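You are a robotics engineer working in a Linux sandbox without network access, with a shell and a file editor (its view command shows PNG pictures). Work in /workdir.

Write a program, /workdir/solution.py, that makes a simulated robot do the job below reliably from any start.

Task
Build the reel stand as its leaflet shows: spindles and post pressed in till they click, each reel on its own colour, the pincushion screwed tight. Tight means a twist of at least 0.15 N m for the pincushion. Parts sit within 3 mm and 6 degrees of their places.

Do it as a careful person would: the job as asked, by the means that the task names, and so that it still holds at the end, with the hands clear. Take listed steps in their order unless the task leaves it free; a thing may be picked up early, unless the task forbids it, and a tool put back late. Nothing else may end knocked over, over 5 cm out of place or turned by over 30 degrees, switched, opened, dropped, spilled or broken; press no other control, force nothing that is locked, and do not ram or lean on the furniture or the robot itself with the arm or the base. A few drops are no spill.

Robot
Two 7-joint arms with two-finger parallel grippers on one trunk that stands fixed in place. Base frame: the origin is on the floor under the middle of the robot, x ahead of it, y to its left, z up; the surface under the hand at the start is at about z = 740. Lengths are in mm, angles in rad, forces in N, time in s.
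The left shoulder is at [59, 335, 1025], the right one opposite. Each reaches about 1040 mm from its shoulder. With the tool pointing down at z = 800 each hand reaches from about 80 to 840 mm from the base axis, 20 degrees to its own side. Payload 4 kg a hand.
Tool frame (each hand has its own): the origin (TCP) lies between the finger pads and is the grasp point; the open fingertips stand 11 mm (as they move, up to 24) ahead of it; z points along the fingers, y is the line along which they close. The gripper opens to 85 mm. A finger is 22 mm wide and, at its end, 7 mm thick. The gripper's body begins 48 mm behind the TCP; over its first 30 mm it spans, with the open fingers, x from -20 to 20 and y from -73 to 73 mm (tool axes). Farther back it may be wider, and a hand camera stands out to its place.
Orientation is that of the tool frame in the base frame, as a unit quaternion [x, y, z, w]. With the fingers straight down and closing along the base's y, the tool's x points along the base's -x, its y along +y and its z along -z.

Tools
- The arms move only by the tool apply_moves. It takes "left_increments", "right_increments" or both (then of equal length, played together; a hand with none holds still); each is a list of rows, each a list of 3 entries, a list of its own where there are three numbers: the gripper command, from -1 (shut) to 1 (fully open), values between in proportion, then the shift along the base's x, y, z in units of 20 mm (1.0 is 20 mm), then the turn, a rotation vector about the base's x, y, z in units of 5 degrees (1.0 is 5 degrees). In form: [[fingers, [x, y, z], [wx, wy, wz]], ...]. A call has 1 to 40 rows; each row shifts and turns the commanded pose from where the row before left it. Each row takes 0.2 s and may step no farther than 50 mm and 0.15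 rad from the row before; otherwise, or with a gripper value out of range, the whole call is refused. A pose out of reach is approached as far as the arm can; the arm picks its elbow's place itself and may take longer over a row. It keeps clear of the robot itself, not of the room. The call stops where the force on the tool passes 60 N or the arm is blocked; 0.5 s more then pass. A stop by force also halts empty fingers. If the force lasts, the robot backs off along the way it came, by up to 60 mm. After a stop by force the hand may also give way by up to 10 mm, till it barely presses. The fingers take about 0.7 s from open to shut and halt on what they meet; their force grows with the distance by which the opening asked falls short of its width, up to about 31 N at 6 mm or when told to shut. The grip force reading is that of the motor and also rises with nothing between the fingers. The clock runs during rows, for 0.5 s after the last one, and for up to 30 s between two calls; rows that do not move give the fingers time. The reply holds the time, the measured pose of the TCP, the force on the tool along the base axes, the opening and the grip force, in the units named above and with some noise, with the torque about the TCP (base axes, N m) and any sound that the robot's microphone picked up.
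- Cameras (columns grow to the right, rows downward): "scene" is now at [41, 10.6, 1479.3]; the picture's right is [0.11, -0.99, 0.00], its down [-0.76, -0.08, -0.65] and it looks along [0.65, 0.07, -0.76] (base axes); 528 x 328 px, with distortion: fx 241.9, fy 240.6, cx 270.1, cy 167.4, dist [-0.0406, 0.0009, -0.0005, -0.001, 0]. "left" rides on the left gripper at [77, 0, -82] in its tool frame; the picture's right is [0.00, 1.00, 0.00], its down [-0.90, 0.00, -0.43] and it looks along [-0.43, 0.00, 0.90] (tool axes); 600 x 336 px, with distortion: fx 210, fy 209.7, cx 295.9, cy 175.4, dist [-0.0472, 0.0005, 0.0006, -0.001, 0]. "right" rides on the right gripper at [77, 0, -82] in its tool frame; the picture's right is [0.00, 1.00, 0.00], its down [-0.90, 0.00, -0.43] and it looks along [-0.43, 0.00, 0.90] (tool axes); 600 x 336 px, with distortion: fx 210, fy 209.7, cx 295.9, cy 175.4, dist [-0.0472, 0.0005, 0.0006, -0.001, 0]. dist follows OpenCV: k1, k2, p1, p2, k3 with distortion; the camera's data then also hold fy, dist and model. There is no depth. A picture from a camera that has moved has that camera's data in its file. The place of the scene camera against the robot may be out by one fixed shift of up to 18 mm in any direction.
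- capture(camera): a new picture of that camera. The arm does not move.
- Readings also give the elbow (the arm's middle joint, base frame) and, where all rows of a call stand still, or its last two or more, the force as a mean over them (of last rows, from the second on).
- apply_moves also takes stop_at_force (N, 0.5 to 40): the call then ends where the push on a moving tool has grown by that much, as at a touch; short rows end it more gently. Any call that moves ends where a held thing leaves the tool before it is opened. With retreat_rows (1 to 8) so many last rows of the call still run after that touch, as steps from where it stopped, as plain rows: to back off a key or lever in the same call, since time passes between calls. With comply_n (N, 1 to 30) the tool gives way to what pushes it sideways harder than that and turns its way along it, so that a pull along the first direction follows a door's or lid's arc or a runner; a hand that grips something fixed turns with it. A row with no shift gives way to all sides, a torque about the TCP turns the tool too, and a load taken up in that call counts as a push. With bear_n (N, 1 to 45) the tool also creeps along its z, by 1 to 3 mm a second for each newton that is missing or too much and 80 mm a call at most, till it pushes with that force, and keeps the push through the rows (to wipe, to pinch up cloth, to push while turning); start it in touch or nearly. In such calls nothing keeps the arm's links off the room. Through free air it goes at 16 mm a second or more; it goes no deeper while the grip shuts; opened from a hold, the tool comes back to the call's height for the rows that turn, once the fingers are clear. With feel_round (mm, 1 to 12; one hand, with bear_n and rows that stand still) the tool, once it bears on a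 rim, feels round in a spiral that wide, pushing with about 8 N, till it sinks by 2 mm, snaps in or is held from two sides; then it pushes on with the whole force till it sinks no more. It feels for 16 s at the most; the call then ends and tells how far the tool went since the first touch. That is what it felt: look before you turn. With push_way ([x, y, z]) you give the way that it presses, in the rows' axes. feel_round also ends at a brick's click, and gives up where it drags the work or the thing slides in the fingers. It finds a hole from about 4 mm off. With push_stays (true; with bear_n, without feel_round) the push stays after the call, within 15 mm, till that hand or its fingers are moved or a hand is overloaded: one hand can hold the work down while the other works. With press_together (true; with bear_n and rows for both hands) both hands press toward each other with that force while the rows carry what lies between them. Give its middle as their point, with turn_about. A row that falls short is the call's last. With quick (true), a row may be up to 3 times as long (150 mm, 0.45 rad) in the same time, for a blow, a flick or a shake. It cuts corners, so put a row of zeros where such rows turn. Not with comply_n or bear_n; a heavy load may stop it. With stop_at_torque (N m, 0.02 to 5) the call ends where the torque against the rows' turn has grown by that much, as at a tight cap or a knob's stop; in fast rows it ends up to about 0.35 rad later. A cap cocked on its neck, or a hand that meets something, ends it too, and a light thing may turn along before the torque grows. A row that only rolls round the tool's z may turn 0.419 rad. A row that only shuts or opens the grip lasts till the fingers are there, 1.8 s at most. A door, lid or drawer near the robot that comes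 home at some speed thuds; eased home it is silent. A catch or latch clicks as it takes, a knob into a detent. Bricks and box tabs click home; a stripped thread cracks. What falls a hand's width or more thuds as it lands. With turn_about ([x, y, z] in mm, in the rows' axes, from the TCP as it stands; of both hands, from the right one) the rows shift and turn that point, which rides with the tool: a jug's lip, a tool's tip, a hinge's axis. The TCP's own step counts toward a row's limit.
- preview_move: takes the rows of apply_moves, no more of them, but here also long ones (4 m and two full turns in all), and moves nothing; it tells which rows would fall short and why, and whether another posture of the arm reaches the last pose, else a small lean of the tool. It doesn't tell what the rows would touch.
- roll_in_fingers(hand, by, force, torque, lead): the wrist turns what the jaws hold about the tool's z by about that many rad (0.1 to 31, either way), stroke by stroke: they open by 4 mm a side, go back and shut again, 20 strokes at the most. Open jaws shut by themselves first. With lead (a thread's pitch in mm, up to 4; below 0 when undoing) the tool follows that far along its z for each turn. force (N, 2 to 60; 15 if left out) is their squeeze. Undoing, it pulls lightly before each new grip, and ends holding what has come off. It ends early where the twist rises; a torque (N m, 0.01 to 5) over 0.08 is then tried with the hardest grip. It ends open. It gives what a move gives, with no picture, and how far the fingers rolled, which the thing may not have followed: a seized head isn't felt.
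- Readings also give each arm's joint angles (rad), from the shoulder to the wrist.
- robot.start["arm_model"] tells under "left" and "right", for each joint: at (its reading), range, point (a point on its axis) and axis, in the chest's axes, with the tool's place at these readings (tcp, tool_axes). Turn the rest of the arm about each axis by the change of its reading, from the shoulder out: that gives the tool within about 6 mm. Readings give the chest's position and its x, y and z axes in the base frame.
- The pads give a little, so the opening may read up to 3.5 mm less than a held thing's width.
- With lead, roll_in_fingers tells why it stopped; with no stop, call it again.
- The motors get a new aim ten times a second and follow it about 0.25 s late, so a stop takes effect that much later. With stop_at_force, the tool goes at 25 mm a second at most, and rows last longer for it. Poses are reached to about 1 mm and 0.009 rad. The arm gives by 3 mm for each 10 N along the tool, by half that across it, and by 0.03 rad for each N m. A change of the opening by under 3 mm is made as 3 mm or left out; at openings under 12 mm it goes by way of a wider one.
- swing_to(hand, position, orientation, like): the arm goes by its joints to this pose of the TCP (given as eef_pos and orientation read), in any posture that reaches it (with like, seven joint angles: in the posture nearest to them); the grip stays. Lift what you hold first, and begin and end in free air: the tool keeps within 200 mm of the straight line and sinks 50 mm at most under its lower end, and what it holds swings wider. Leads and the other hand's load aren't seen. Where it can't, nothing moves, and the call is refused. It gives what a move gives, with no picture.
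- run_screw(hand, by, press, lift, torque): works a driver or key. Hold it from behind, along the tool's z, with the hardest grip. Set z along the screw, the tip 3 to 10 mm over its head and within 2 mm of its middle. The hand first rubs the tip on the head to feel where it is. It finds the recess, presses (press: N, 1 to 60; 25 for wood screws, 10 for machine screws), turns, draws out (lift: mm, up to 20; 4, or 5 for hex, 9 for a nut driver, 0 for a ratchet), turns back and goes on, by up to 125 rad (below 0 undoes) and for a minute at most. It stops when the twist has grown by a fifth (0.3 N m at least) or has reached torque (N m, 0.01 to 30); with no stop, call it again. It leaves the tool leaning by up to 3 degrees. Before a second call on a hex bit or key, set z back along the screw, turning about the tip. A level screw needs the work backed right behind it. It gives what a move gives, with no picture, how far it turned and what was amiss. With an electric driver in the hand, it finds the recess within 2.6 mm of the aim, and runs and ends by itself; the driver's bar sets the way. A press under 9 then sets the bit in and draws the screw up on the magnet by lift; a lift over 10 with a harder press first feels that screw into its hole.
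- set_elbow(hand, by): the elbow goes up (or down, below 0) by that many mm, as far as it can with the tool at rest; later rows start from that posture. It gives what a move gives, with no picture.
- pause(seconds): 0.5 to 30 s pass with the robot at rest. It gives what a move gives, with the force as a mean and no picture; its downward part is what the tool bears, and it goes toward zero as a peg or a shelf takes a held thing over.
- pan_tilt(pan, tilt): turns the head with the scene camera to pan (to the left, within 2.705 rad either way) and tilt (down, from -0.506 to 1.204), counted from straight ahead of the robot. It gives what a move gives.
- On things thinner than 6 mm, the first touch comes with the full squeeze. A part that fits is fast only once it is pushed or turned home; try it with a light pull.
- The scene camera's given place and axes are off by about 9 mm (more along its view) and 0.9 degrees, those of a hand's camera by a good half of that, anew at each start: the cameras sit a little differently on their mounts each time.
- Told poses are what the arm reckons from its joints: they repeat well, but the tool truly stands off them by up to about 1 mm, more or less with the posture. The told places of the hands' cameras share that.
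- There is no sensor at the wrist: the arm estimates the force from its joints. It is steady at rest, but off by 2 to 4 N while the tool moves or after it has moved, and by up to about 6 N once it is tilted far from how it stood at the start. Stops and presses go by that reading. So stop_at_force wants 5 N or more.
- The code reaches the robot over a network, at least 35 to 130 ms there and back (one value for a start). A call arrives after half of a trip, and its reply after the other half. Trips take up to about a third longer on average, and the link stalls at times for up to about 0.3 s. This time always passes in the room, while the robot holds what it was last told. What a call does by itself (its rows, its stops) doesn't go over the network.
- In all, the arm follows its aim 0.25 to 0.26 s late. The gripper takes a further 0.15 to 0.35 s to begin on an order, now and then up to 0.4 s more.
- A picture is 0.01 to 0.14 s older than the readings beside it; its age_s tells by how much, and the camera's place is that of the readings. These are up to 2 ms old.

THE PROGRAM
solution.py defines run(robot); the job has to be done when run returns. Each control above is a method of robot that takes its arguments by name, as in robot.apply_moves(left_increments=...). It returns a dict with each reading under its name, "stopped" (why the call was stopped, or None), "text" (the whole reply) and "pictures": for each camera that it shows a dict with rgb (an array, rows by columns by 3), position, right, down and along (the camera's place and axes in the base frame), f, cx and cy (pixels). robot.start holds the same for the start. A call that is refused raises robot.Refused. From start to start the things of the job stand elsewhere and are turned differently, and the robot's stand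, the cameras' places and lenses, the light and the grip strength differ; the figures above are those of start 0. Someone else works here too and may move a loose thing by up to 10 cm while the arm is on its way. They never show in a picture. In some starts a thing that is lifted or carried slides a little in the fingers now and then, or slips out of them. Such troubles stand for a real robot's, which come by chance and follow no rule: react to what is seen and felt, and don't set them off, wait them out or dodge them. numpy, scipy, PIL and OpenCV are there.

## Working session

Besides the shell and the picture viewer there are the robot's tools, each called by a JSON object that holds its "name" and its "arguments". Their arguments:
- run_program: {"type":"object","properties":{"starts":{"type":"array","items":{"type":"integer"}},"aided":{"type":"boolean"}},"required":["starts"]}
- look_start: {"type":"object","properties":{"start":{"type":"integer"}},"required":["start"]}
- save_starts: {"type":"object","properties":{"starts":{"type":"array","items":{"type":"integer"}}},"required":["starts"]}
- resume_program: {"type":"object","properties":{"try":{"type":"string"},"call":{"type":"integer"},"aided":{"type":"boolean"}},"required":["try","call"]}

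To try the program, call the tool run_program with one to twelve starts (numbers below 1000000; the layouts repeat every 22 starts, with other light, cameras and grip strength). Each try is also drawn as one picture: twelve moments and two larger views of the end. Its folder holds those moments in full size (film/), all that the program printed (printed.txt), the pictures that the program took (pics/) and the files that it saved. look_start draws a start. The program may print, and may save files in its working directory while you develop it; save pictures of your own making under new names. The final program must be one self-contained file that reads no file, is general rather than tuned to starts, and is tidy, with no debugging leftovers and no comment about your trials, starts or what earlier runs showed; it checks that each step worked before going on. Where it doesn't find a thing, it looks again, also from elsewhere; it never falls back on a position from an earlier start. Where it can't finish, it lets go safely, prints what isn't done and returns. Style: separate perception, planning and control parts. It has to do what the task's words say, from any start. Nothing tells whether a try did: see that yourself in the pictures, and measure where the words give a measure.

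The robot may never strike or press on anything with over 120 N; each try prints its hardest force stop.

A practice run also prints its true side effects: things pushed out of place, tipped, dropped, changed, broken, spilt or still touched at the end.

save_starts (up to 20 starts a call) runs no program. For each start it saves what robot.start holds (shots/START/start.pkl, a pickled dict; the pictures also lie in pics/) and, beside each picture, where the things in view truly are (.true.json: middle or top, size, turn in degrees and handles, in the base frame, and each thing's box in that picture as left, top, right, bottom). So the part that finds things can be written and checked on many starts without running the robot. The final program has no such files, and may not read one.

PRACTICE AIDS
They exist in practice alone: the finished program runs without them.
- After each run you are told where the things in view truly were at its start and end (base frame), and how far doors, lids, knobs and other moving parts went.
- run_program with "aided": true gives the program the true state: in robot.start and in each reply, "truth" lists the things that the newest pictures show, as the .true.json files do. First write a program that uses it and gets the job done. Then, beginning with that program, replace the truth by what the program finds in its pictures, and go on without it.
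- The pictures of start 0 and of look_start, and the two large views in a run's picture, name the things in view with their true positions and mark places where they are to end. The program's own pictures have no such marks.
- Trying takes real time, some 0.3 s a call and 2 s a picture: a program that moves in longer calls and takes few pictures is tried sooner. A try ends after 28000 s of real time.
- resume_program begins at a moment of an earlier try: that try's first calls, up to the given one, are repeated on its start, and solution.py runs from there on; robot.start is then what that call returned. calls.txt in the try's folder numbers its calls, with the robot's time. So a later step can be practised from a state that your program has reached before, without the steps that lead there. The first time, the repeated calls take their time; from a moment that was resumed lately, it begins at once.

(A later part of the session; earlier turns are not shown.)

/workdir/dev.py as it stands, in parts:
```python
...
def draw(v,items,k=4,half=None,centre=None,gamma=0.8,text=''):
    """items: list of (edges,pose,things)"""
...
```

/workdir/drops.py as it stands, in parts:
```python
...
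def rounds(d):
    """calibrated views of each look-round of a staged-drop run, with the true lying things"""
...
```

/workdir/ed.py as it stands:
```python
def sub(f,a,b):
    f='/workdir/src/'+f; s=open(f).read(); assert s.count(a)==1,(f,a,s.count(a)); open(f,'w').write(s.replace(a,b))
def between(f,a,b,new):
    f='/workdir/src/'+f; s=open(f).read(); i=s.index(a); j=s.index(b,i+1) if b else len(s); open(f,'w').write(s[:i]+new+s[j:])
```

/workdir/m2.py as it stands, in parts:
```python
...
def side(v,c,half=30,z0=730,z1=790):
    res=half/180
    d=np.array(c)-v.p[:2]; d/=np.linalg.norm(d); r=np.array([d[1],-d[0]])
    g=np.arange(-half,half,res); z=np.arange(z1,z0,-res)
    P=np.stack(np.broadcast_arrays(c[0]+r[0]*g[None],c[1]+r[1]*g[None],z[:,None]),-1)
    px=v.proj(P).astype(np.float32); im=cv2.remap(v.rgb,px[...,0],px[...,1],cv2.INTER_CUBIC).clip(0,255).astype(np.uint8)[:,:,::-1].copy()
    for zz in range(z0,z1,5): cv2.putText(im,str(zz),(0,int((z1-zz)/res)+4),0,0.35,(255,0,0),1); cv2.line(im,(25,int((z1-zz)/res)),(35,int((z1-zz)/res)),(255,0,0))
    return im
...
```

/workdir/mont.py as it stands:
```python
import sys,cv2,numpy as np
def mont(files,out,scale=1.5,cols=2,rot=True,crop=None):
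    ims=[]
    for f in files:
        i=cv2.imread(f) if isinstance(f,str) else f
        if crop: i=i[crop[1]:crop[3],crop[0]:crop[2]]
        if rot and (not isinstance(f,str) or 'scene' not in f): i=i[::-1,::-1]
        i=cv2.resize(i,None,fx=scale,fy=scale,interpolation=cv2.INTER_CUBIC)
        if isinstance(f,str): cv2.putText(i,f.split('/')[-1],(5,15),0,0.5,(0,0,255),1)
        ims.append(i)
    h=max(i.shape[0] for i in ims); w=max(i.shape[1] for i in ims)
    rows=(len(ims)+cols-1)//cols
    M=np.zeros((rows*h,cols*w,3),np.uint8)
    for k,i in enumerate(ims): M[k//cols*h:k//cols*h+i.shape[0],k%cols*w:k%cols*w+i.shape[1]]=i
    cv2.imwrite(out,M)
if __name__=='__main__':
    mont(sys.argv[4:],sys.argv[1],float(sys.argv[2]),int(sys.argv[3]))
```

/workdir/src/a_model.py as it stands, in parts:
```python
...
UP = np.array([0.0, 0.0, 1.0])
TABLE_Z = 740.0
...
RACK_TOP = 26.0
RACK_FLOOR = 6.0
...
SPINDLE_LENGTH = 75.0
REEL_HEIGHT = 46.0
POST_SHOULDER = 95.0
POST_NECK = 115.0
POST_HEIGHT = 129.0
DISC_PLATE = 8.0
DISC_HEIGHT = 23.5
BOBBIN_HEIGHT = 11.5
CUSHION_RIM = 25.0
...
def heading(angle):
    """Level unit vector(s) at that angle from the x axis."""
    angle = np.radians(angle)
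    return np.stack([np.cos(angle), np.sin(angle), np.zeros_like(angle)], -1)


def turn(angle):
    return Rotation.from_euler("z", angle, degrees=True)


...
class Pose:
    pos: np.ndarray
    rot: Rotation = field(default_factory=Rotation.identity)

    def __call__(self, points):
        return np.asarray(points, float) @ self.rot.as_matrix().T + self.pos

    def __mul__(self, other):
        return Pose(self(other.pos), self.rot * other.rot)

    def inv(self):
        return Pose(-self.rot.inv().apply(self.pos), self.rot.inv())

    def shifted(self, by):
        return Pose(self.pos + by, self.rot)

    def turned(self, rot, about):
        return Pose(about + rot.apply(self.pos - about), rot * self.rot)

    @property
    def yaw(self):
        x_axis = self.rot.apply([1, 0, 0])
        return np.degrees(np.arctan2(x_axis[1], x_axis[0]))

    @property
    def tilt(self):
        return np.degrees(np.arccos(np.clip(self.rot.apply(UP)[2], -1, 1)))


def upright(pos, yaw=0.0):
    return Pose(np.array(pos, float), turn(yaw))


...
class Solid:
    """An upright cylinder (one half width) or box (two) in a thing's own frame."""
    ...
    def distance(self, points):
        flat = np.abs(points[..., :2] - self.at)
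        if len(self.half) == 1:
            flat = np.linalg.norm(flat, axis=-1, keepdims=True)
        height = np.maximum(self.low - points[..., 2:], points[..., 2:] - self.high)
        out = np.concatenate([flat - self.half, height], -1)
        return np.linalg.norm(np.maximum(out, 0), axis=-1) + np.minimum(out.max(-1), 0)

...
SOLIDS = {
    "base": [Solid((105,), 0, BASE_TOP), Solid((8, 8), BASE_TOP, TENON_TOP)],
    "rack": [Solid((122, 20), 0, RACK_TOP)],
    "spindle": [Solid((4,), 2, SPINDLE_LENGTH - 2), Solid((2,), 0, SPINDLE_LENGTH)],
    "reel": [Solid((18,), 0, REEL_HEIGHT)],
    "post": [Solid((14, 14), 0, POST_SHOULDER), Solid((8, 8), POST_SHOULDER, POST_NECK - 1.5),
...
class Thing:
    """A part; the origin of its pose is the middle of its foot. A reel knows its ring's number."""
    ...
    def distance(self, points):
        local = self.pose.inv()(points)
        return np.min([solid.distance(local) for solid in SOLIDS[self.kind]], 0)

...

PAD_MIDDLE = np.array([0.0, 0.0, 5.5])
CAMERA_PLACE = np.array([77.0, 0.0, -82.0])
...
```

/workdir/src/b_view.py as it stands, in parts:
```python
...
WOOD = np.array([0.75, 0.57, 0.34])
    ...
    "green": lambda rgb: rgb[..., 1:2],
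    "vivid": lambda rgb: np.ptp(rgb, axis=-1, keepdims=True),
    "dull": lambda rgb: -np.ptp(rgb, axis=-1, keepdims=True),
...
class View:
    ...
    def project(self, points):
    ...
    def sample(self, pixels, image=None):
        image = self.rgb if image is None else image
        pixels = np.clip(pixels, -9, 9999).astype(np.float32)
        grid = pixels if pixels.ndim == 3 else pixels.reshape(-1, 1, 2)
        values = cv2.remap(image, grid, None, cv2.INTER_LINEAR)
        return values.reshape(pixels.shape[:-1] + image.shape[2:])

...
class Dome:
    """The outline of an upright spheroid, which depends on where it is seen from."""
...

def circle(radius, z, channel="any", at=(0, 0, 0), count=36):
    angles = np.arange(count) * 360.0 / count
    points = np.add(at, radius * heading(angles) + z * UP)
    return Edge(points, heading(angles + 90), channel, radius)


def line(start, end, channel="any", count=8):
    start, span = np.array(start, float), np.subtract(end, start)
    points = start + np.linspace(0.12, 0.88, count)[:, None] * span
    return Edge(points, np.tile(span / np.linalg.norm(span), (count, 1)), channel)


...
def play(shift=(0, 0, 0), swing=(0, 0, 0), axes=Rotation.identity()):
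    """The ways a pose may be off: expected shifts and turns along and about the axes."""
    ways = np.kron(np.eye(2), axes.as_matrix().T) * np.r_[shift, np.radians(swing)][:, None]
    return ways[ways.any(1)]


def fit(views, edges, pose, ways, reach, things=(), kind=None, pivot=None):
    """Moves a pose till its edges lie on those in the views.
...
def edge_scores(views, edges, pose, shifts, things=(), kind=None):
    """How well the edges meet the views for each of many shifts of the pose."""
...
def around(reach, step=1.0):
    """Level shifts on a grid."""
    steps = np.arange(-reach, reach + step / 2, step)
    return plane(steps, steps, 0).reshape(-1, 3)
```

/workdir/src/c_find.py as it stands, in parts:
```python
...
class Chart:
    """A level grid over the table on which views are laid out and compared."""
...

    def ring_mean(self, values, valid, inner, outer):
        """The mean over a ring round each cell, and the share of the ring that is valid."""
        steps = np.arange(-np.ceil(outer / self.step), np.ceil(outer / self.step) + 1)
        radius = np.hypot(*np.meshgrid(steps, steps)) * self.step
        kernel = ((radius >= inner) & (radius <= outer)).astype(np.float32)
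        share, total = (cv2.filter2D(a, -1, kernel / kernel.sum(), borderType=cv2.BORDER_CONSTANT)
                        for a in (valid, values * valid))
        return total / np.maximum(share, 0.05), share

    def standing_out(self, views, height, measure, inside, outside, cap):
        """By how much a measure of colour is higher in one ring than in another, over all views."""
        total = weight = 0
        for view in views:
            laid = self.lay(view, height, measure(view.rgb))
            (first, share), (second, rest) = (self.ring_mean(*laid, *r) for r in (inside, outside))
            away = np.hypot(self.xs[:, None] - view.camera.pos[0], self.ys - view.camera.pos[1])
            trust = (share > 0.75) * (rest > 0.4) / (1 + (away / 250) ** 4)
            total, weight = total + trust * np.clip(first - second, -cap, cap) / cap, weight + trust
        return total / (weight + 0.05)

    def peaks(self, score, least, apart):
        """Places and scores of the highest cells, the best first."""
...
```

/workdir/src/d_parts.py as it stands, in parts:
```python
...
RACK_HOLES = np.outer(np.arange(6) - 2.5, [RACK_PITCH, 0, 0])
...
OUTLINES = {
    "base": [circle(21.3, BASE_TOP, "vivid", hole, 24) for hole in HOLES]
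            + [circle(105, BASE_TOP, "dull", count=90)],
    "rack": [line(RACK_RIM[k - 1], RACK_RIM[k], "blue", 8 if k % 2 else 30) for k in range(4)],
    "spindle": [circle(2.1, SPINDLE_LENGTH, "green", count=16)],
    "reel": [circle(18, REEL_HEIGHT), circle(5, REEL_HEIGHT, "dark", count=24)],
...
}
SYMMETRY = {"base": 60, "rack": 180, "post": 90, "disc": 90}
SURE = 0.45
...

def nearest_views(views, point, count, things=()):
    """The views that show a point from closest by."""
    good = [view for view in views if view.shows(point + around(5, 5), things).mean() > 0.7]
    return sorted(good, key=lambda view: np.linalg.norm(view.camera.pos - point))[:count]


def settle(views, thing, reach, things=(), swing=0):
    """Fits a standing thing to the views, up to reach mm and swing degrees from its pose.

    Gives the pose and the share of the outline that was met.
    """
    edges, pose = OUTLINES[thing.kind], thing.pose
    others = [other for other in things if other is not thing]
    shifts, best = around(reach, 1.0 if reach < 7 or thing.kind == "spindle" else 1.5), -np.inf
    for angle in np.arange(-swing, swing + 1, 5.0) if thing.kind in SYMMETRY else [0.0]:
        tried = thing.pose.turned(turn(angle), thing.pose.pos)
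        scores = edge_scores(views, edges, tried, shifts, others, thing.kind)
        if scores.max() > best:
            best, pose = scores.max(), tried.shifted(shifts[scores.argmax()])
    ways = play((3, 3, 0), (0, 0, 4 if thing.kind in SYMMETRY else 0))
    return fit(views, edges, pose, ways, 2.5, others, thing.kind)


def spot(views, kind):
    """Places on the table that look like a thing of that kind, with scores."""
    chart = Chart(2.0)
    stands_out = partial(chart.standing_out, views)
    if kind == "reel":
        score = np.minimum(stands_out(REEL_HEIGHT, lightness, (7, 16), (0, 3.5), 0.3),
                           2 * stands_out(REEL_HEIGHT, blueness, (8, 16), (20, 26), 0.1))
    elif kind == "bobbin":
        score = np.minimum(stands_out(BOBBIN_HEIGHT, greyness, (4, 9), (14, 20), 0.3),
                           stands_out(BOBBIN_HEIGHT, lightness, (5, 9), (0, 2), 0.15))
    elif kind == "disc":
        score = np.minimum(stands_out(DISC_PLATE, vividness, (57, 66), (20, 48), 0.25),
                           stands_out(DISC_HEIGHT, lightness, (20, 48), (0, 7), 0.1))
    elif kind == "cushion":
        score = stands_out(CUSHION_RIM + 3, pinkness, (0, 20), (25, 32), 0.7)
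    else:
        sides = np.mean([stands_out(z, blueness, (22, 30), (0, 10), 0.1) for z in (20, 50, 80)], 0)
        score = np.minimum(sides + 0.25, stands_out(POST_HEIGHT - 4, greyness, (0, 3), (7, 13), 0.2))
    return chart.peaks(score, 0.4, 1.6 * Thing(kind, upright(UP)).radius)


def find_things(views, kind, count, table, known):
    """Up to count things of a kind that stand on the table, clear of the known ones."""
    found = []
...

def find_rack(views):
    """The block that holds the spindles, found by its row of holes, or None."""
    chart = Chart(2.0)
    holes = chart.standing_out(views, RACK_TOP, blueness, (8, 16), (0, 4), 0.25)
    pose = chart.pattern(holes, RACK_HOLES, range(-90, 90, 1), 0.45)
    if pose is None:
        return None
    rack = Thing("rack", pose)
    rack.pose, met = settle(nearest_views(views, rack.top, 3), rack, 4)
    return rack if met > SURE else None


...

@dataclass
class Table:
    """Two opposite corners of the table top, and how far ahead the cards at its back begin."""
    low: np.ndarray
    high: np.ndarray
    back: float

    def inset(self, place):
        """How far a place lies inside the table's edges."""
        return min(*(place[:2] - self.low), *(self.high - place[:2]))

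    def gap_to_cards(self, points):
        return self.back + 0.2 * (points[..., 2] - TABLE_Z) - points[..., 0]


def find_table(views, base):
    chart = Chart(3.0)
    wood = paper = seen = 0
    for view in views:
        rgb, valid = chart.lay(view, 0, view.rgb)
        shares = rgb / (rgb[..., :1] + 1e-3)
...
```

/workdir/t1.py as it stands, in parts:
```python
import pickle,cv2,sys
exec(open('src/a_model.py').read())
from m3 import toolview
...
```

View /workdir/v/a.png

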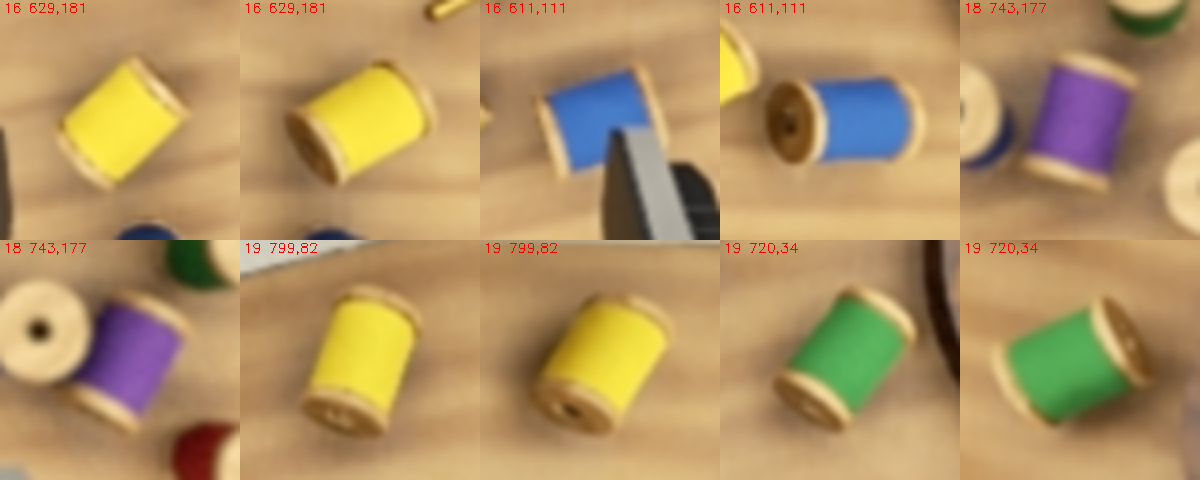

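View /workdir/v/b.png

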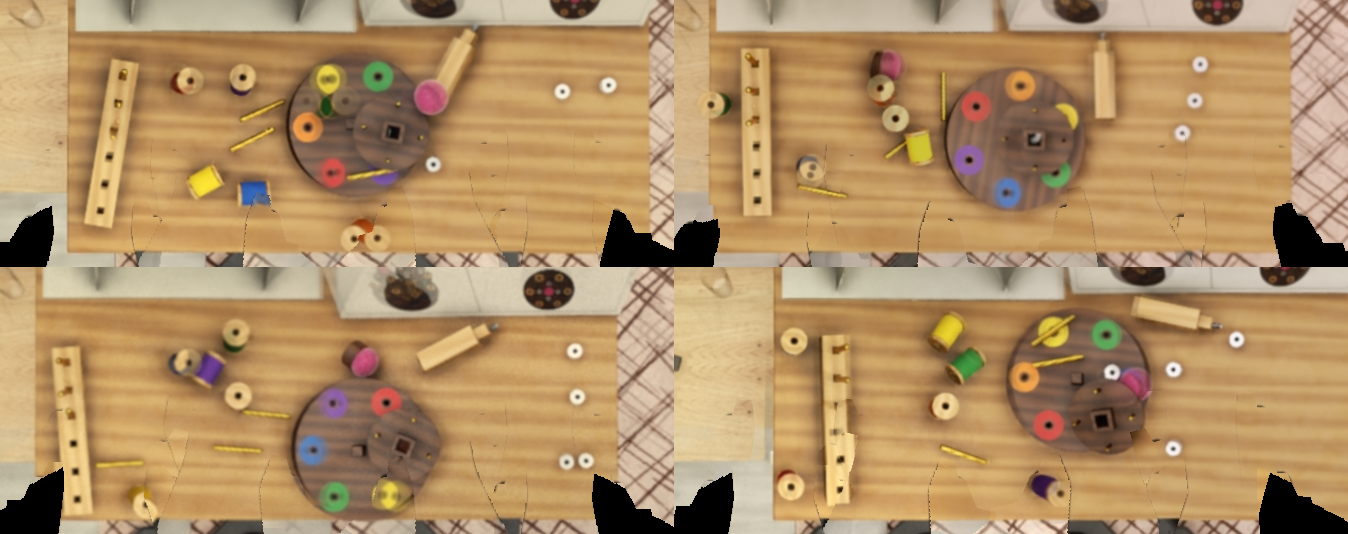

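```bash
cd /workdir && cp -r src src_v1 && cat > e1.py <<'E'
from ed import *
sub('a_model.py','''    @property
    def radius(self):
        return np.linalg.norm(SOLIDS[self.kind][0].half)

''','''    @property
    def radius(self):
        return np.linalg.norm(SOLIDS[self.kind][0].half)

    @property
    def lies(self):
        return self.pose.tilt > 45

    @property
    def middle(self):
        return self.pose(self.height / 2 * UP)

''')
sub('a_model.py','''PAD_MIDDLE =''','''def lying(kind, place, yaw):
    """A thing on its side, with its middle over a place and its top toward yaw."""
    thing = Thing(kind, Pose(place, turn(yaw) * Rotation.from_euler("y", 90, degrees=True)))
    thing.pose = thing.pose.shifted(place - thing.middle + SOLIDS[kind][0].half[0] * UP)
    return thing


PAD_MIDDLE =''')
sub('b_view.py','''def circle(radius''','''@dataclass
class Flank:
    """One side of the outline of a cylinder, which depends on where it is seen from."""
    radius: float
    low: float
    high: float
    side: int
    channel: str

    def seen_from(self, eye):
        spread = np.arccos(min(self.radius / np.hypot(*eye[:2]), 1))
        foot = self.radius * heading(np.degrees(np.arctan2(eye[1], eye[0]) + self.side * spread))
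        return line(*[foot + self.low * UP, foot + self.high * UP][::self.side], self.channel, 16)


def flanks(radius, low, high, channel="any"):
    return [Flank(radius, low, high, side, channel) for side in (1, -1)]


def circle(radius''')
sub('c_find.py','''    def ring_mean(self, values, valid, inner, outer):
        """The mean over a ring round each cell, and the share of the ring that is valid."""
        steps = np.arange(-np.ceil(outer / self.step), np.ceil(outer / self.step) + 1)
        radius = np.hypot(*np.meshgrid(steps, steps)) * self.step
''','''    def ring_mean(self, values, valid, inner, outer, stretch=0, yaw=0):
        """The mean over a ring round each cell, and the share of the ring that is valid.

        The ring may be stretched to an oval, both ways along yaw.
        """
        offsets = around(np.ceil((outer + stretch) / self.step)) * self.step
        along, across, _ = abs(turn(-yaw).apply(offsets)).T
        radius = np.hypot(np.maximum(along - stretch, 0), across).reshape(round(len(offsets) ** 0.5), -1)
''')
sub('c_find.py','measure, inside, outside, cap):','measure, inside, outside, cap, *oval):')
sub('c_find.py','(self.ring_mean(*laid, *r) for r in (inside, outside))','(self.ring_mean(*laid, *r, *oval) for r in (inside, outside))')
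sub('d_parts.py','''SYMMETRY =''','''LYING_OUTLINES = {
    "spindle": flanks(4, 0, SPINDLE_LENGTH) + [circle(3, z, count=12) for z in (0, SPINDLE_LENGTH)],
    "reel": flanks(16.5, 4, REEL_HEIGHT - 4) + [circle(17, z, count=24) for z in (0, 4, 42, REEL_HEIGHT)],
    "post": OUTLINES["post"],
    "cushion": OUTLINES["cushion"] + flanks(22, 0, CUSHION_RIM) + [circle(22, z) for z in (0, CUSHION_RIM)],
}
SYMMETRY =''')
sub('d_parts.py','''def nearest_views''','''def yellowness(rgb):
    return rgb[..., 1] - rgb[..., 2]


def dyedness(rgb):
    """How far a colour is from that of wood, whatever the light on it."""
    return np.linalg.norm(rgb / (rgb.sum(-1, keepdims=True) + 0.05) - WOOD / WOOD.sum(), axis=-1).astype(np.float32)


def nearest_views''')
between('d_parts.py','def settle(','def find_rack','''def settle(views, thing, reach, things=(), swing=0):
    """Fits a thing at rest to the views, up to reach mm and swing degrees from its pose.

    Gives the pose and the share of the outline that was met.
    """
    edges, pose = (LYING_OUTLINES if thing.lies else OUTLINES)[thing.kind], thing.pose
    others, turns = [other for other in things if other is not thing], thing.lies or thing.kind in SYMMETRY
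    shifts, best = around(reach, 1.0 if reach < 7 or thing.kind == "spindle" else 1.5), -np.inf
    for angle in np.arange(-swing, swing + 1, 5.0) if turns else [0.0]:
        tried = thing.pose.turned(turn(angle), thing.middle)
        scores = edge_scores(views, edges, tried, shifts, others, thing.kind)
        if scores.max() > best:
            best, pose = scores.max(), tried.shifted(shifts[scores.argmax()])
    ways = play((3, 3, 0), (0, 0, 4 * turns))
    return fit(views, edges, pose, ways, 2.5, others, thing.kind, pose(thing.height / 2 * UP))


def spot_standing(views, kind, floor):
    """Places at a height above the table that look like a standing thing of that kind.

    Gives each as a thing, a score, and how far off its place and turn may be.
    """
    chart = Chart(2.0)

    def stands_out(height, *rings):
        return chart.standing_out(views, floor + height, *rings)

    if kind == "reel":
        score = np.minimum(stands_out(REEL_HEIGHT, lightness, (7, 16), (0, 3.5), 0.3),
                           2 * stands_out(REEL_HEIGHT, blueness, (8, 16), (20, 26), 0.1))
    elif kind == "bobbin":
        score = np.minimum(stands_out(BOBBIN_HEIGHT, greyness, (4, 9), (14, 20), 0.3),
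                           stands_out(BOBBIN_HEIGHT, lightness, (5, 9), (0, 2), 0.15))
    elif kind == "disc":
        score = stands_out(DISC_HEIGHT, lightness, (20, 48), (0, 7), 0.1)
        if not floor:
            score = np.minimum(score, stands_out(DISC_PLATE, vividness, (57, 66), (20, 48), 0.25))
    elif kind == "cushion":
        score = stands_out(CUSHION_RIM + 3, pinkness, (0, 20), (25, 32), 0.7)
    elif kind == "post":
        sides = np.mean([stands_out(z, blueness, (22, 30), (0, 10), 0.1) for z in (20, 50, 80)], 0)
        score = np.minimum(sides + 0.25, stands_out(POST_HEIGHT - 4, greyness, (0, 3), (7, 13), 0.2))
    else:
        return []
    return [(Thing(kind, upright(place + floor * UP)), score, 4, 45)
            for place, score in chart.peaks(score, 0.4, 1.6 * Thing(kind, upright(UP)).radius)]


def spot_lying(views, kind, floor):
    """The same for a thing that lies on its side."""
    chart = Chart(2.0)
    stands_out = partial(chart.standing_out, views, floor + SOLIDS[kind][0].half[0])
    if kind == "reel":
        score = stands_out(dyedness, (0, 14), (23, 29), 0.12)
        return [(lying(kind, place + floor * UP, 0), s, 4, 90) for place, s in chart.peaks(score, 0.4, 30)]
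    if kind == "cushion":
        score = stands_out(pinkness, (0, 12), (24, 30), 0.7)
        return [(lying(kind, place - 10 * heading(yaw) + floor * UP, yaw), s, 6, 20)
                for place, s in chart.peaks(score, 0.4, 40) for yaw in range(0, 360, 45)]
    if kind not in LYING_OUTLINES:
        return []
    rings = (yellowness, (0, 2), (6, 10), 0.15, 34) if kind == "spindle" else (blueness, (0, 11), (17, 22), 0.12, 34)
    yaws = np.arange(0, 180, 7.5)
    scores = np.array([stands_out(*rings, yaw) for yaw in yaws])
    found = []
    for place, score in chart.peaks(scores.max(0), 0.4, 30):
        yaw = yaws[scores[:, chart.xs == place[0], chart.ys == place[1]].argmax()]
        ways = [(yaw, 0)] if kind == "spindle" else [(yaw, 17), (yaw + 180, 17)]
        found += [(lying(kind, place + neck * heading(way) + floor * UP, way), score, 6, 5) for way, neck in ways]
    return found


def find_things(views, kind, count, table, known, dropped=False):
    """Up to count things of a kind, clear of the known ones.

    They stand on the table; one that was dropped may also lie, or have landed on the base or disc.
    """
    floors = [None] + [thing for thing in known if dropped and thing.kind in ("base", "disc")]
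    found = []
    for floor, spot in product(floors, [spot_standing] + [spot_lying] * dropped):
        height = floor.pose(SOLIDS[floor.kind][0].high * UP)[2] - TABLE_Z if floor else 0
        for thing, score, reach, swing in spot(views, kind, height):
            inset = floor.radius - np.hypot(*(thing.middle - floor.middle)[:2]) - 20 if floor \\
                else table.inset(thing.middle)
            if inset > -25 and not any(overlap(thing, other) for other in known if other is not floor):
                thing.pose, met = settle(nearest_views(views, thing.top, 3, known), thing, reach, known, swing)
                if DBG is not None: DBG.append((thing, score, met))  # DEBUG
                if met > SURE:
                    found.append((met * score * (1 if floor or inset > -8 else 0.5), thing))
    things = []
    for _, thing in sorted(found, key=lambda pair: -pair[0]):
        if not any(overlap(thing, other) for other in things):
            things.append(thing)
    return things[:count]


DBG = None  # DEBUG
def overlap(thing, other):
    return other.distance(thing.middle if thing.lies else thing.pose(8 * UP)) < 0.6 * thing.radius


''')
E
python e1.py && cat > t21.py <<'E'
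from drops import *
import dev
ims=[]
kind=sys.argv[1]
for s,r in [(s,r) for s in (16,17,18,19) for r in map(int,sys.argv[2])]:
    first,R,base,table=rounds(f'025_start{s}'); views=R[r]
    known=[base,find_rack(views)]; known+=[Thing('spindle',upright(f)) for f in known[1].pose(RACK_HOLES+6*UP)][:0]
    dev.DBG=D=[]; t0=time.time()
    out=find_things(views,kind,9,table,known,True)
    print(s,r,f'{time.time()-t0:.0f}s',' '.join(f"{'L' if t.lies else 'S'}{'*' if t in out else ''}{t.middle[0]:.0f},{t.middle[1]:.0f},{t.middle[2]:.0f}:{sc:.2f}/{m:.2f}" for t,sc,m in D if m>0.33))
    for t,sc,m in D:
        if t in out and (t.lies or t.pose.pos[2]>745):
            v=nearest_views(views,t.top,1,known)[0]
            ims.append(draw(v,[((LYING_OUTLINES if t.lies else OUTLINES)[kind],t.pose,[t]+known)],k=(2 if kind in('post','disc') else 3),half=(48 if kind in('post','disc') else 32),text=f'{s} {t.middle[0]:.0f},{t.middle[1]:.0f} {sc:.2f} {m:.2f}'))
mont(ims[:24],'v/a.png',1,8,rot=False)
E
python t21.py spindle 2
```

```text
16 2 17s L*691,114,744:0.96/0.89 L*736,97,744:0.95/0.91 L612,166,744:0.84/0.40 L729,113,744:0.81/0.64 L703,89,744:0.69/0.71 L681,134,744:0.64/0.56 L639,200,744:0.62/0.35 L516,259,744:0.57/0.37 L522,232,744:0.49/0.41 L750,66,744:0.49/0.73 L516,145,744:0.48/0.33 L*522,170,744:0.47/0.45 L589,113,744:0.46/0.40 L*514,112,744:0.43/0.53 L641,-75,766:0.98/0.48 L*639,-47,766:0.98/0.53 L761,5,766:0.82/0.35 L649,-112,766:0.68/0.44 L724,35,766:0.46/0.38
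17 2 16s L*757,86,744:0.93/0.81 L*613,265,744:0.92/0.81 L734,86,744:0.72/0.65 L619,297,744:0.67/0.46 L*685,145,744:0.59/0.68 L608,239,744:0.59/0.58 L666,171,744:0.55/0.41 L789,87,744:0.53/0.36 L523,272,744:0.53/0.36 L*514,158,744:0.46/0.53 L523,216,744:0.44/0.39
18 2 15s L*605,308,744:0.96/0.77 L*627,132,744:0.94/0.84 L*682,93,744:0.89/0.73 L625,111,744:0.67/0.52 L606,287,744:0.64/0.54 L625,155,744:0.60/0.47 L686,110,744:0.56/0.51 L522,132,744:0.50/0.42 L678,61,744:0.48/0.72 L523,227,744:0.48/0.39 L728,186,744:0.45/0.38 L522,189,744:0.42/0.39 L*592,-401,744:0.41/0.47 L547,261,744:0.40/0.34 L*517,-284,744:0.40/0.48
19 2 16s L*619,54,744:0.96/0.89 L627,75,744:0.65/0.54 L610,28,744:0.58/0.54 L522,139,744:0.56/0.35 L522,275,744:0.53/0.35 L522,202,744:0.49/0.36 L*521,94,744:0.48/0.45 L522,63,744:0.47/0.43 L*521,304,744:0.46/0.55 L556,334,744:0.43/0.41 L*520,-251,744:0.43/0.48 L*514,-122,744:0.41/0.54 L522,43,744:0.41/0.42 L*754,-90,766:0.98/0.59 L748,-56,766:0.98/0.42 L782,-91,766:0.98/0.37 L813,-97,766:0.90/0.34 L763,-122,766:0.78/0.42 L808,-72,766:0.64/0.37
```

View /workdir/v/a.png

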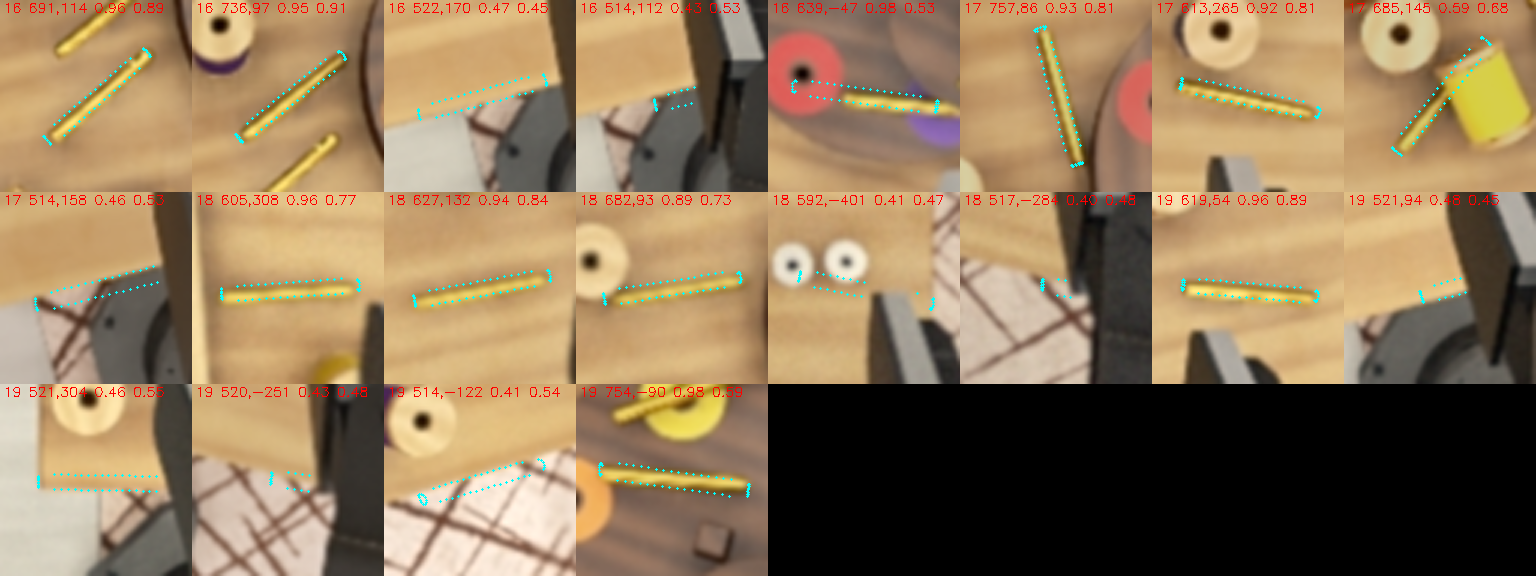

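```bash
cd /workdir && cat > e2.py <<'E'
from ed import *
sub('b_view.py','''    "vivid":''','''    "yellow": lambda rgb: rgb[..., 1:2] - rgb[..., 2:],
    "vivid":''')
sub('d_parts.py','''flanks(4, 0, SPINDLE_LENGTH) + [circle(3, z, count=12) for z in (0, SPINDLE_LENGTH)],''','''flanks(3.5, 0, SPINDLE_LENGTH, "yellow") + [circle(3, z, count=12) for z in (1, SPINDLE_LENGTH - 1)],''')
sub('d_parts.py','(6, 10), 0.15, 34)','(6, 10), 0.25, 34)')
sub('d_parts.py','chart.peaks(scores.max(0), 0.4, 30)','chart.peaks(scores.max(0), 0.4, 40)')
E
python e2.py; python t21.py spindle 2 & python t21.py reel 2 > o2.txt; wait; cat o2.txt
```

```text
16 2 15s L*730,94,744:0.72/0.76 L*691,112,744:0.70/0.86 L*612,165,744:0.52/0.52 L787,-16,766:0.53/0.38 L*646,-99,766:0.53/0.48
17 2 14s L*755,86,744:0.68/0.71 L*613,266,744:0.63/0.83
18 2 16s L*603,309,744:0.69/0.74 L*627,132,744:0.63/0.78 L*680,90,744:0.57/0.63
19 2 16s L*619,54,744:0.71/0.86 L*757,-88,766:0.96/0.57 L749,-55,766:0.69/0.52
16 2 6s S*775,216,763:0.98/1.00 S*772,129,763:0.98/1.00 S*555,-53,763:0.96/0.96 S565,-478,763:0.85/0.34 S512,-313,763:0.69/0.43 S681,-500,763:0.68/0.35 S805,-511,763:0.61/0.38 S599,-488,763:0.58/0.38 L*612,112,758:0.98/0.92 L550,-49,758:0.96/0.36 L*630,181,758:0.68/0.83 L747,-152,758:0.60/0.39 L509,-272,758:0.54/0.43 L510,275,758:0.47/0.35 L867,-412,758:0.41/0.37 S*736,1,785:0.98/0.96 L635,-100,780:0.68/0.35
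17 2 6s S*649,289,763:0.98/0.99 S*717,157,763:0.98/1.00 S*758,177,763:0.98/1.00 S*743,422,763:0.98/0.82 S517,303,763:0.61/0.38 L722,163,758:0.68/0.35 L675,128,758:0.61/0.41 L745,407,758:0.54/0.37
18 2 5s S*754,220,763:0.98/0.90 S*703,136,763:0.98/0.96 S*788,139,763:0.98/0.90 S*553,281,763:0.94/0.87 S605,-373,763:0.72/0.38 L*742,176,758:0.98/0.67 L699,133,758:0.71/0.35 L*754,-54,758:0.67/0.47 L506,-273,758:0.50/0.37 L608,-395,758:0.44/0.43
19 2 7s S*783,312,763:0.98/0.91 S*689,90,763:0.98/0.93 S*578,319,763:0.97/1.00 S*571,-64,763:0.95/0.77 S521,-348,763:0.93/0.44 S*602,-537,763:0.66/0.45 S802,-527,763:0.60/0.37 S802,-557,763:0.55/0.37 L*751,56,758:0.98/0.87 L579,-64,758:0.96/0.40 L*803,87,758:0.65/0.51 L582,318,758:0.59/0.38 L874,-451,758:0.46/0.35 L506,-38,758:0.42/0.41 L729,-200,780:0.51/0.39
```

```bash
cd /workdir && sed -i "s#'v/a.png',1,8#f'v/{kind}.png',1,8#" t21.py && (python t21.py reel 12 > o2.txt & python t21.py post 2 > o1.txt; wait; python t21.py cushion 2; cat o1.txt) | cut -c1-330; python mont.py v/a.png 1 1 v/reel.png v/post.png v/cushion.png 2>/dev/null; python - <<'E'
import cv2,numpy as np
ims=[cv2.imread(f'/workdir/v/{k}.png') for k in('reel','post','cushion')]
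cv2.imwrite('/workdir/v/a.png',np.vstack(ims))
E
```

```text
16 2 2s L746,-154,784:0.63/0.37 L747,-155,784:0.63/0.38
17 2 3s S797,172,760:0.50/0.44 L798,173,762:0.65/0.33 L*796,172,762:0.65/0.48 L797,173,762:0.65/0.35
18 2 3s S743,178,760:0.58/0.35 S756,-58,760:0.53/0.54 L742,177,762:0.66/0.33 L749,180,762:0.66/0.34 L749,180,762:0.66/0.36 L744,180,762:0.66/0.41 L743,186,762:0.66/0.41 L751,-64,762:0.56/0.34 L753,-63,762:0.56/0.42 L752,-67,762:0.56/0.40 L*756,-58,762:0.56/0.60 L756,-58,762:0.56/0.59 L756,-56,762:0.56/0.37
19 2 6s L573,-55,762:0.51/0.36 L574,-65,762:0.51/0.36 L761,59,762:0.42/0.36 L787,64,762:0.42/0.35 S*718,-199,783:0.51/0.69 L718,-197,784:0.58/0.41 L719,-200,784:0.58/0.42 L720,-202,784:0.58/0.34 L722,-201,784:0.58/0.37 L729,-197,784:0.58/0.36 L719,-197,784:0.58/0.49 L719,-197,784:0.58/0.47
16 2 30s S844,-458,804:0.55/0.37 S872,-354,804:0.50/0.34 L698,-494,754:0.97/0.34
17 2 28s S845,-437,804:0.47/0.37
18 2 26s S850,-447,804:0.45/0.41 L777,-185,754:0.98/0.35 L792,-212,754:0.98/0.33
19 2 25s S560,329,804:0.80/0.40 S550,-366,804:0.63/0.35 S871,-395,804:0.63/0.33 S*874,-522,804:0.59/0.46 S806,-554,804:0.57/0.42 S621,-553,804:0.53/0.41 L830,-235,754:0.98/0.53 L*822,-268,754:0.98/0.71 L876,-254,754:0.98/0.36
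```

View /workdir/v/a.png

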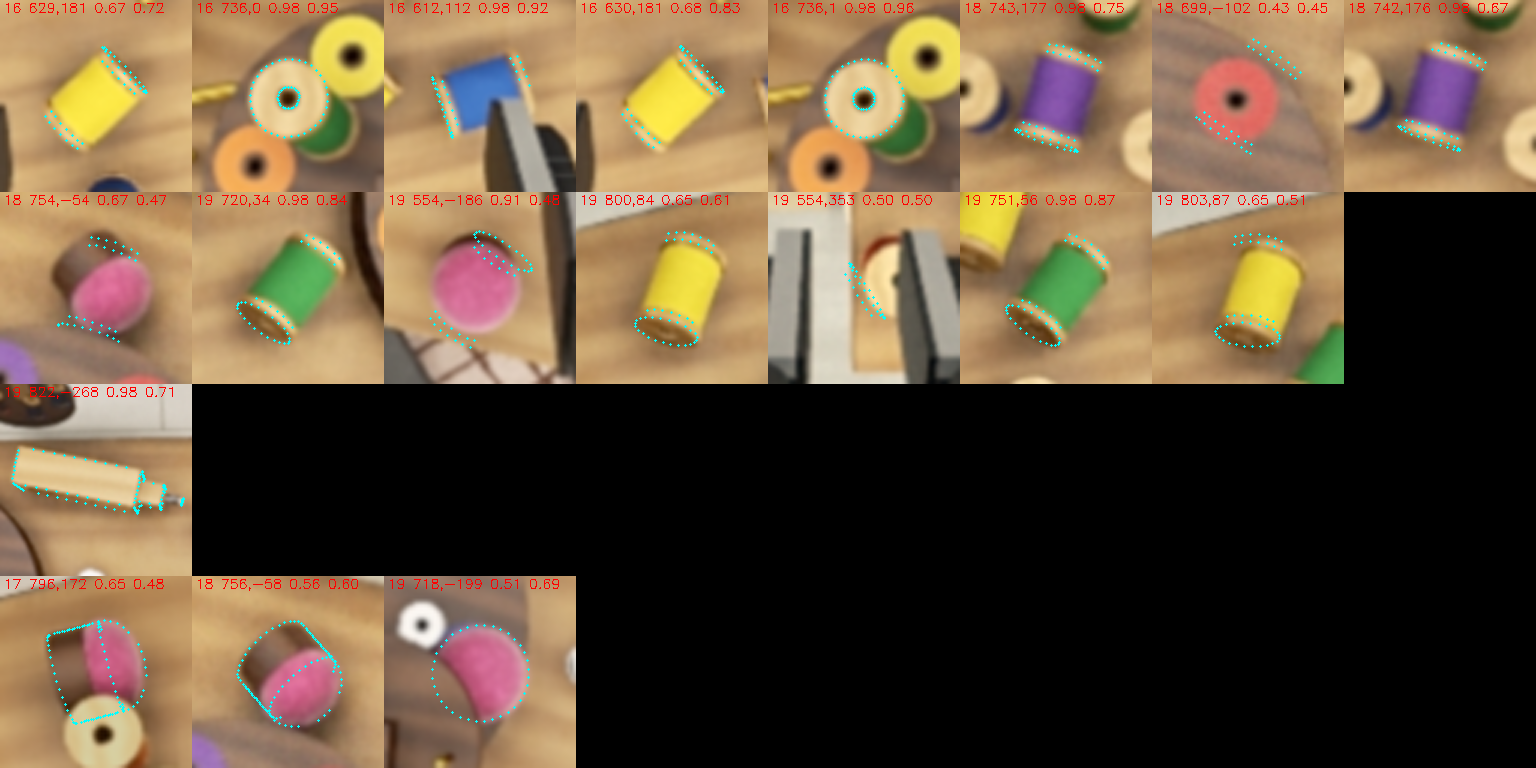

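```bash
cd /workdir && cat > e3.py <<'E'
from ed import *
sub('a_model.py','''    "reel": [Solid((18,), 0, REEL_HEIGHT)],''','''    "reel": [Solid((18,), 0, FLANGE), Solid((16.5,), FLANGE, REEL_HEIGHT - FLANGE),
             Solid((18,), REEL_HEIGHT - FLANGE, REEL_HEIGHT)],''')
sub('a_model.py','REEL_HEIGHT = 46.0\n','REEL_HEIGHT = 46.0\nFLANGE = 4.0\n')
sub('d_parts.py','''flanks(16.5, 4, REEL_HEIGHT - 4) + [circle(17, z, count=24) for z in (0, 4, 42, REEL_HEIGHT)],''','''flanks(16.5, FLANGE, REEL_HEIGHT - FLANGE)
            + [circle(18, z, count=24) for z in (0, FLANGE, REEL_HEIGHT - FLANGE, REEL_HEIGHT)],''')
sub('d_parts.py','''OUTLINES["cushion"] + flanks(22, 0, CUSHION_RIM) + [circle(22, z) for z in (0, CUSHION_RIM)],''','''[Dome(22.3, 17, CUSHION_RIM, "any")] + flanks(22, 0, CUSHION_RIM) + [circle(22, z) for z in (0, 20)],''')
sub('d_parts.py','(17, 22), 0.12, 34)','(17, 22), 0.22, 34)')
E
python e3.py; (python t21.py reel 2 > o2.txt; python t21.py cushion 2 >> o2.txt) & python t21.py post 2 > o1.txt; wait; cat o1.txt; grep -o -E '^[0-9]+ [0-9]|[LS]\*[-0-9,]+:[0-9./]+' o2.txt | grep -v 'S.*763' | tr '\n' ' '; python - <<'E'
import cv2,numpy as np
ims=[cv2.imread(f'/workdir/v/{k}.png') for k in('reel','post','cushion')]
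cv2.imwrite('/workdir/v/a.png',np.vstack(ims))
E
cat > t22.py <<'E'
from drops import *
for d in [f'025_start{s}' for s in (16,17,18,19)]+['024_start10','024_start11','024_start12','021_start1','021_start9','021_start8']:
    first,R,base,table=rounds(d); print(d,end=' ')
    for views in [first]+R[:3:2]:
        rack=find_rack(views)
        if not rack: print('norack',end=' | '); continue
        sp=[Thing("spindle", upright(foot)) for foot in rack.pose(RACK_HOLES + RACK_FLOOR * UP)]
        print(' '.join(f'{100*settle(nearest_views(views, s.top, 4), s, 6)[1]:.0f}' for s in sp),end=' | ')
    print()
E
echo; python t22.py
```

```text
16 2 25s S844,-458,804:0.55/0.37 S872,-354,804:0.50/0.34 L494,-299,754:0.79/0.36 L790,-188,754:0.77/0.43 L*821,-204,754:0.77/0.49 L626,-513,754:0.76/0.34
17 2 22s S845,-437,804:0.47/0.37 L*784,-155,754:0.76/0.73 L750,-156,754:0.76/0.52
18 2 26s S850,-447,804:0.45/0.41 L844,-374,754:0.93/0.34 L767,-169,754:0.90/0.57 L*783,-199,754:0.90/0.76 L844,-291,754:0.86/0.35 L889,-147,754:0.64/0.34 L894,-180,754:0.64/0.36
19 2 25s S560,329,804:0.80/0.40 S550,-366,804:0.63/0.35 S871,-395,804:0.63/0.33 S*874,-522,804:0.59/0.46 S806,-554,804:0.57/0.42 S621,-553,804:0.53/0.41 L830,-235,754:0.98/0.53 L*822,-268,754:0.98/0.71 L870,298,754:0.98/0.35 L879,-477,754:0.93/0.34 L500,-47,754:0.73/0.42 L733,-157,776:0.87/0.33
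16 2 L*611,112,758:0.98/0.84 L*629,181,758:0.68/0.83 L*567,406,758:0.49/0.46 L*509,275,758:0.47/0.45 S*736,1,785:0.98/0.96 16 2 17 2 L*796,171,762:0.65/0.47 18 2 L*744,186,762:0.66/0.45 L*756,-58,762:0.56/0.60 19 2 L*790,67,762:0.42/0.47 S*718,-199,783:0.51/0.69 
025_start16 100 100 77 66 47 61 | 26 77 92 98 67 66 | 25 33 19 96 65 70 | 
025_start17 100 94 81 88 88 96 | 21 89 81 97 94 83 | 22 29 28 90 96 98 | 
025_start18 76 93 79 82 88 75 | 20 49 95 78 75 64 | 39 45 33 71 73 36 | 
025_start19 69 79 69 77 63 81 | 68 50 67 76 72 69 | 0 29 17 67 71 72 | 
024_start10 97 90 90 88 90 88 | 25 79 78 88 89 87 | 42 27 27 96 91 100 | 
024_start11 100 100 97 74 72 74 | 18 19 15 17 14 20 | 
024_start12 75 100 100 81 78 75 | 47 29 13 17 13 13 | 
021_start1 98 64 59 77 70 62 | 40 32 19 20 13 23 | 32 15 27 20 21 18 | 
021_start9 64 66 68 81 75 77 | 45 22 16 16 13 19 | 23 14 13 11 19 23 | 
021_start8 100 72 79 81 79 62 | Traceback (most recent call last):
  File "/workdir/t21.py", line 13, in <module>
    v=nearest_views(views,t.top,1,known)[0]
      ~~~~~~~~~~~~~~~~~~~~~~~~~~~~~~~~~~^^^
IndexError: list index out of range
```

View /workdir/v/a.png

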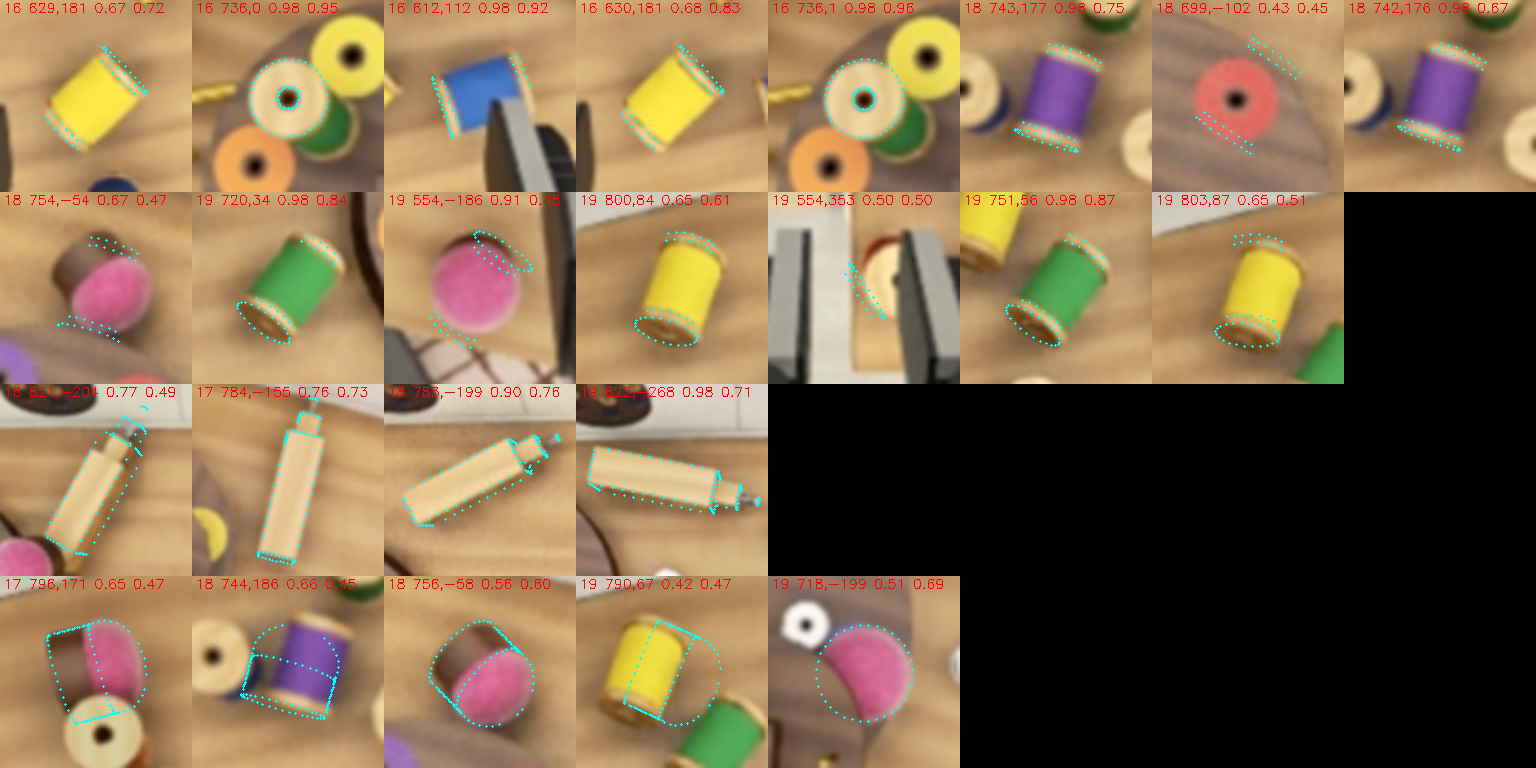

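```bash
cd /workdir && python - <<'E'
from ed import *
sub('d_parts.py','[Dome(22.3, 17, CUSHION_RIM, "any")] + flanks','OUTLINES["cushion"] + flanks')
E
cat > t22.py <<'E'
from drops import *
for d in [f'025_start{s}' for s in (16,17,18,19)]+['024_start10','024_start11','024_start12','024_start13','024_start14','024_start15','021_start0','021_start1','021_start9','021_start8','021_start6','021_start7','020_start4','020_start5']:
    first,R,base,table=rounds(d); print(d[2:],end=' ')
    for views in [first]+R[:3:2]:
        rack=find_rack(views)
        if not rack: print('norack',end=' | '); continue
        out=[]
        for h in rack.pose(RACK_HOLES + RACK_TOP * UP):
            p=h+around(1.5,1.5)
            out.append(np.median([v.sample(v.project(p))[:,0].mean() for v in nearest_views(views,h,3)]))
        print(' '.join(f'{100*o:.0f}' for o in out),end=' | ')
    print()
E
python t22.py
```

```text
5_start16 43 45 46 43 41 41 | 15 48 47 44 44 41 | 16 13 17 46 44 39 | 
5_start17 46 44 51 47 46 45 | 14 47 46 47 46 43 | 16 16 18 52 46 43 | 
5_start18 49 45 48 50 51 44 | 26 54 55 46 51 46 | 22 20 23 48 50 45 | 
5_start19 48 45 46 48 45 41 | 25 47 47 47 46 41 | 29 25 17 46 45 40 | 
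4_start10 47 47 50 48 49 47 | 17 52 54 50 49 45 | 20 16 17 51 48 45 | 
4_start11 40 42 42 46 40 39 | 22 17 19 20 21 21 | 
4_start12 44 46 49 49 45 40 | 17 16 17 18 16 14 | 
4_start13 43 46 42 47 41 42 | 
4_start14 44 46 51 51 46 44 | 
4_start15 44 44 44 48 46 43 | 
1_start0 43 43 48 50 44 41 | 
1_start1 42 44 44 45 43 43 | 23 22 25 24 23 24 | 22 21 22 23 24 24 | 
1_start9 48 47 51 49 46 42 | 19 19 17 22 18 16 | 19 18 16 21 19 18 | 
1_start8 48 51 52 50 45 41 | 
1_start6 45 40 43 41 42 41 | 
1_start7 50 51 49 48 48 44 | 
0_start4 45 44 48 46 47 44 | 
0_start5 46 50 52 51 48 45 | 
```

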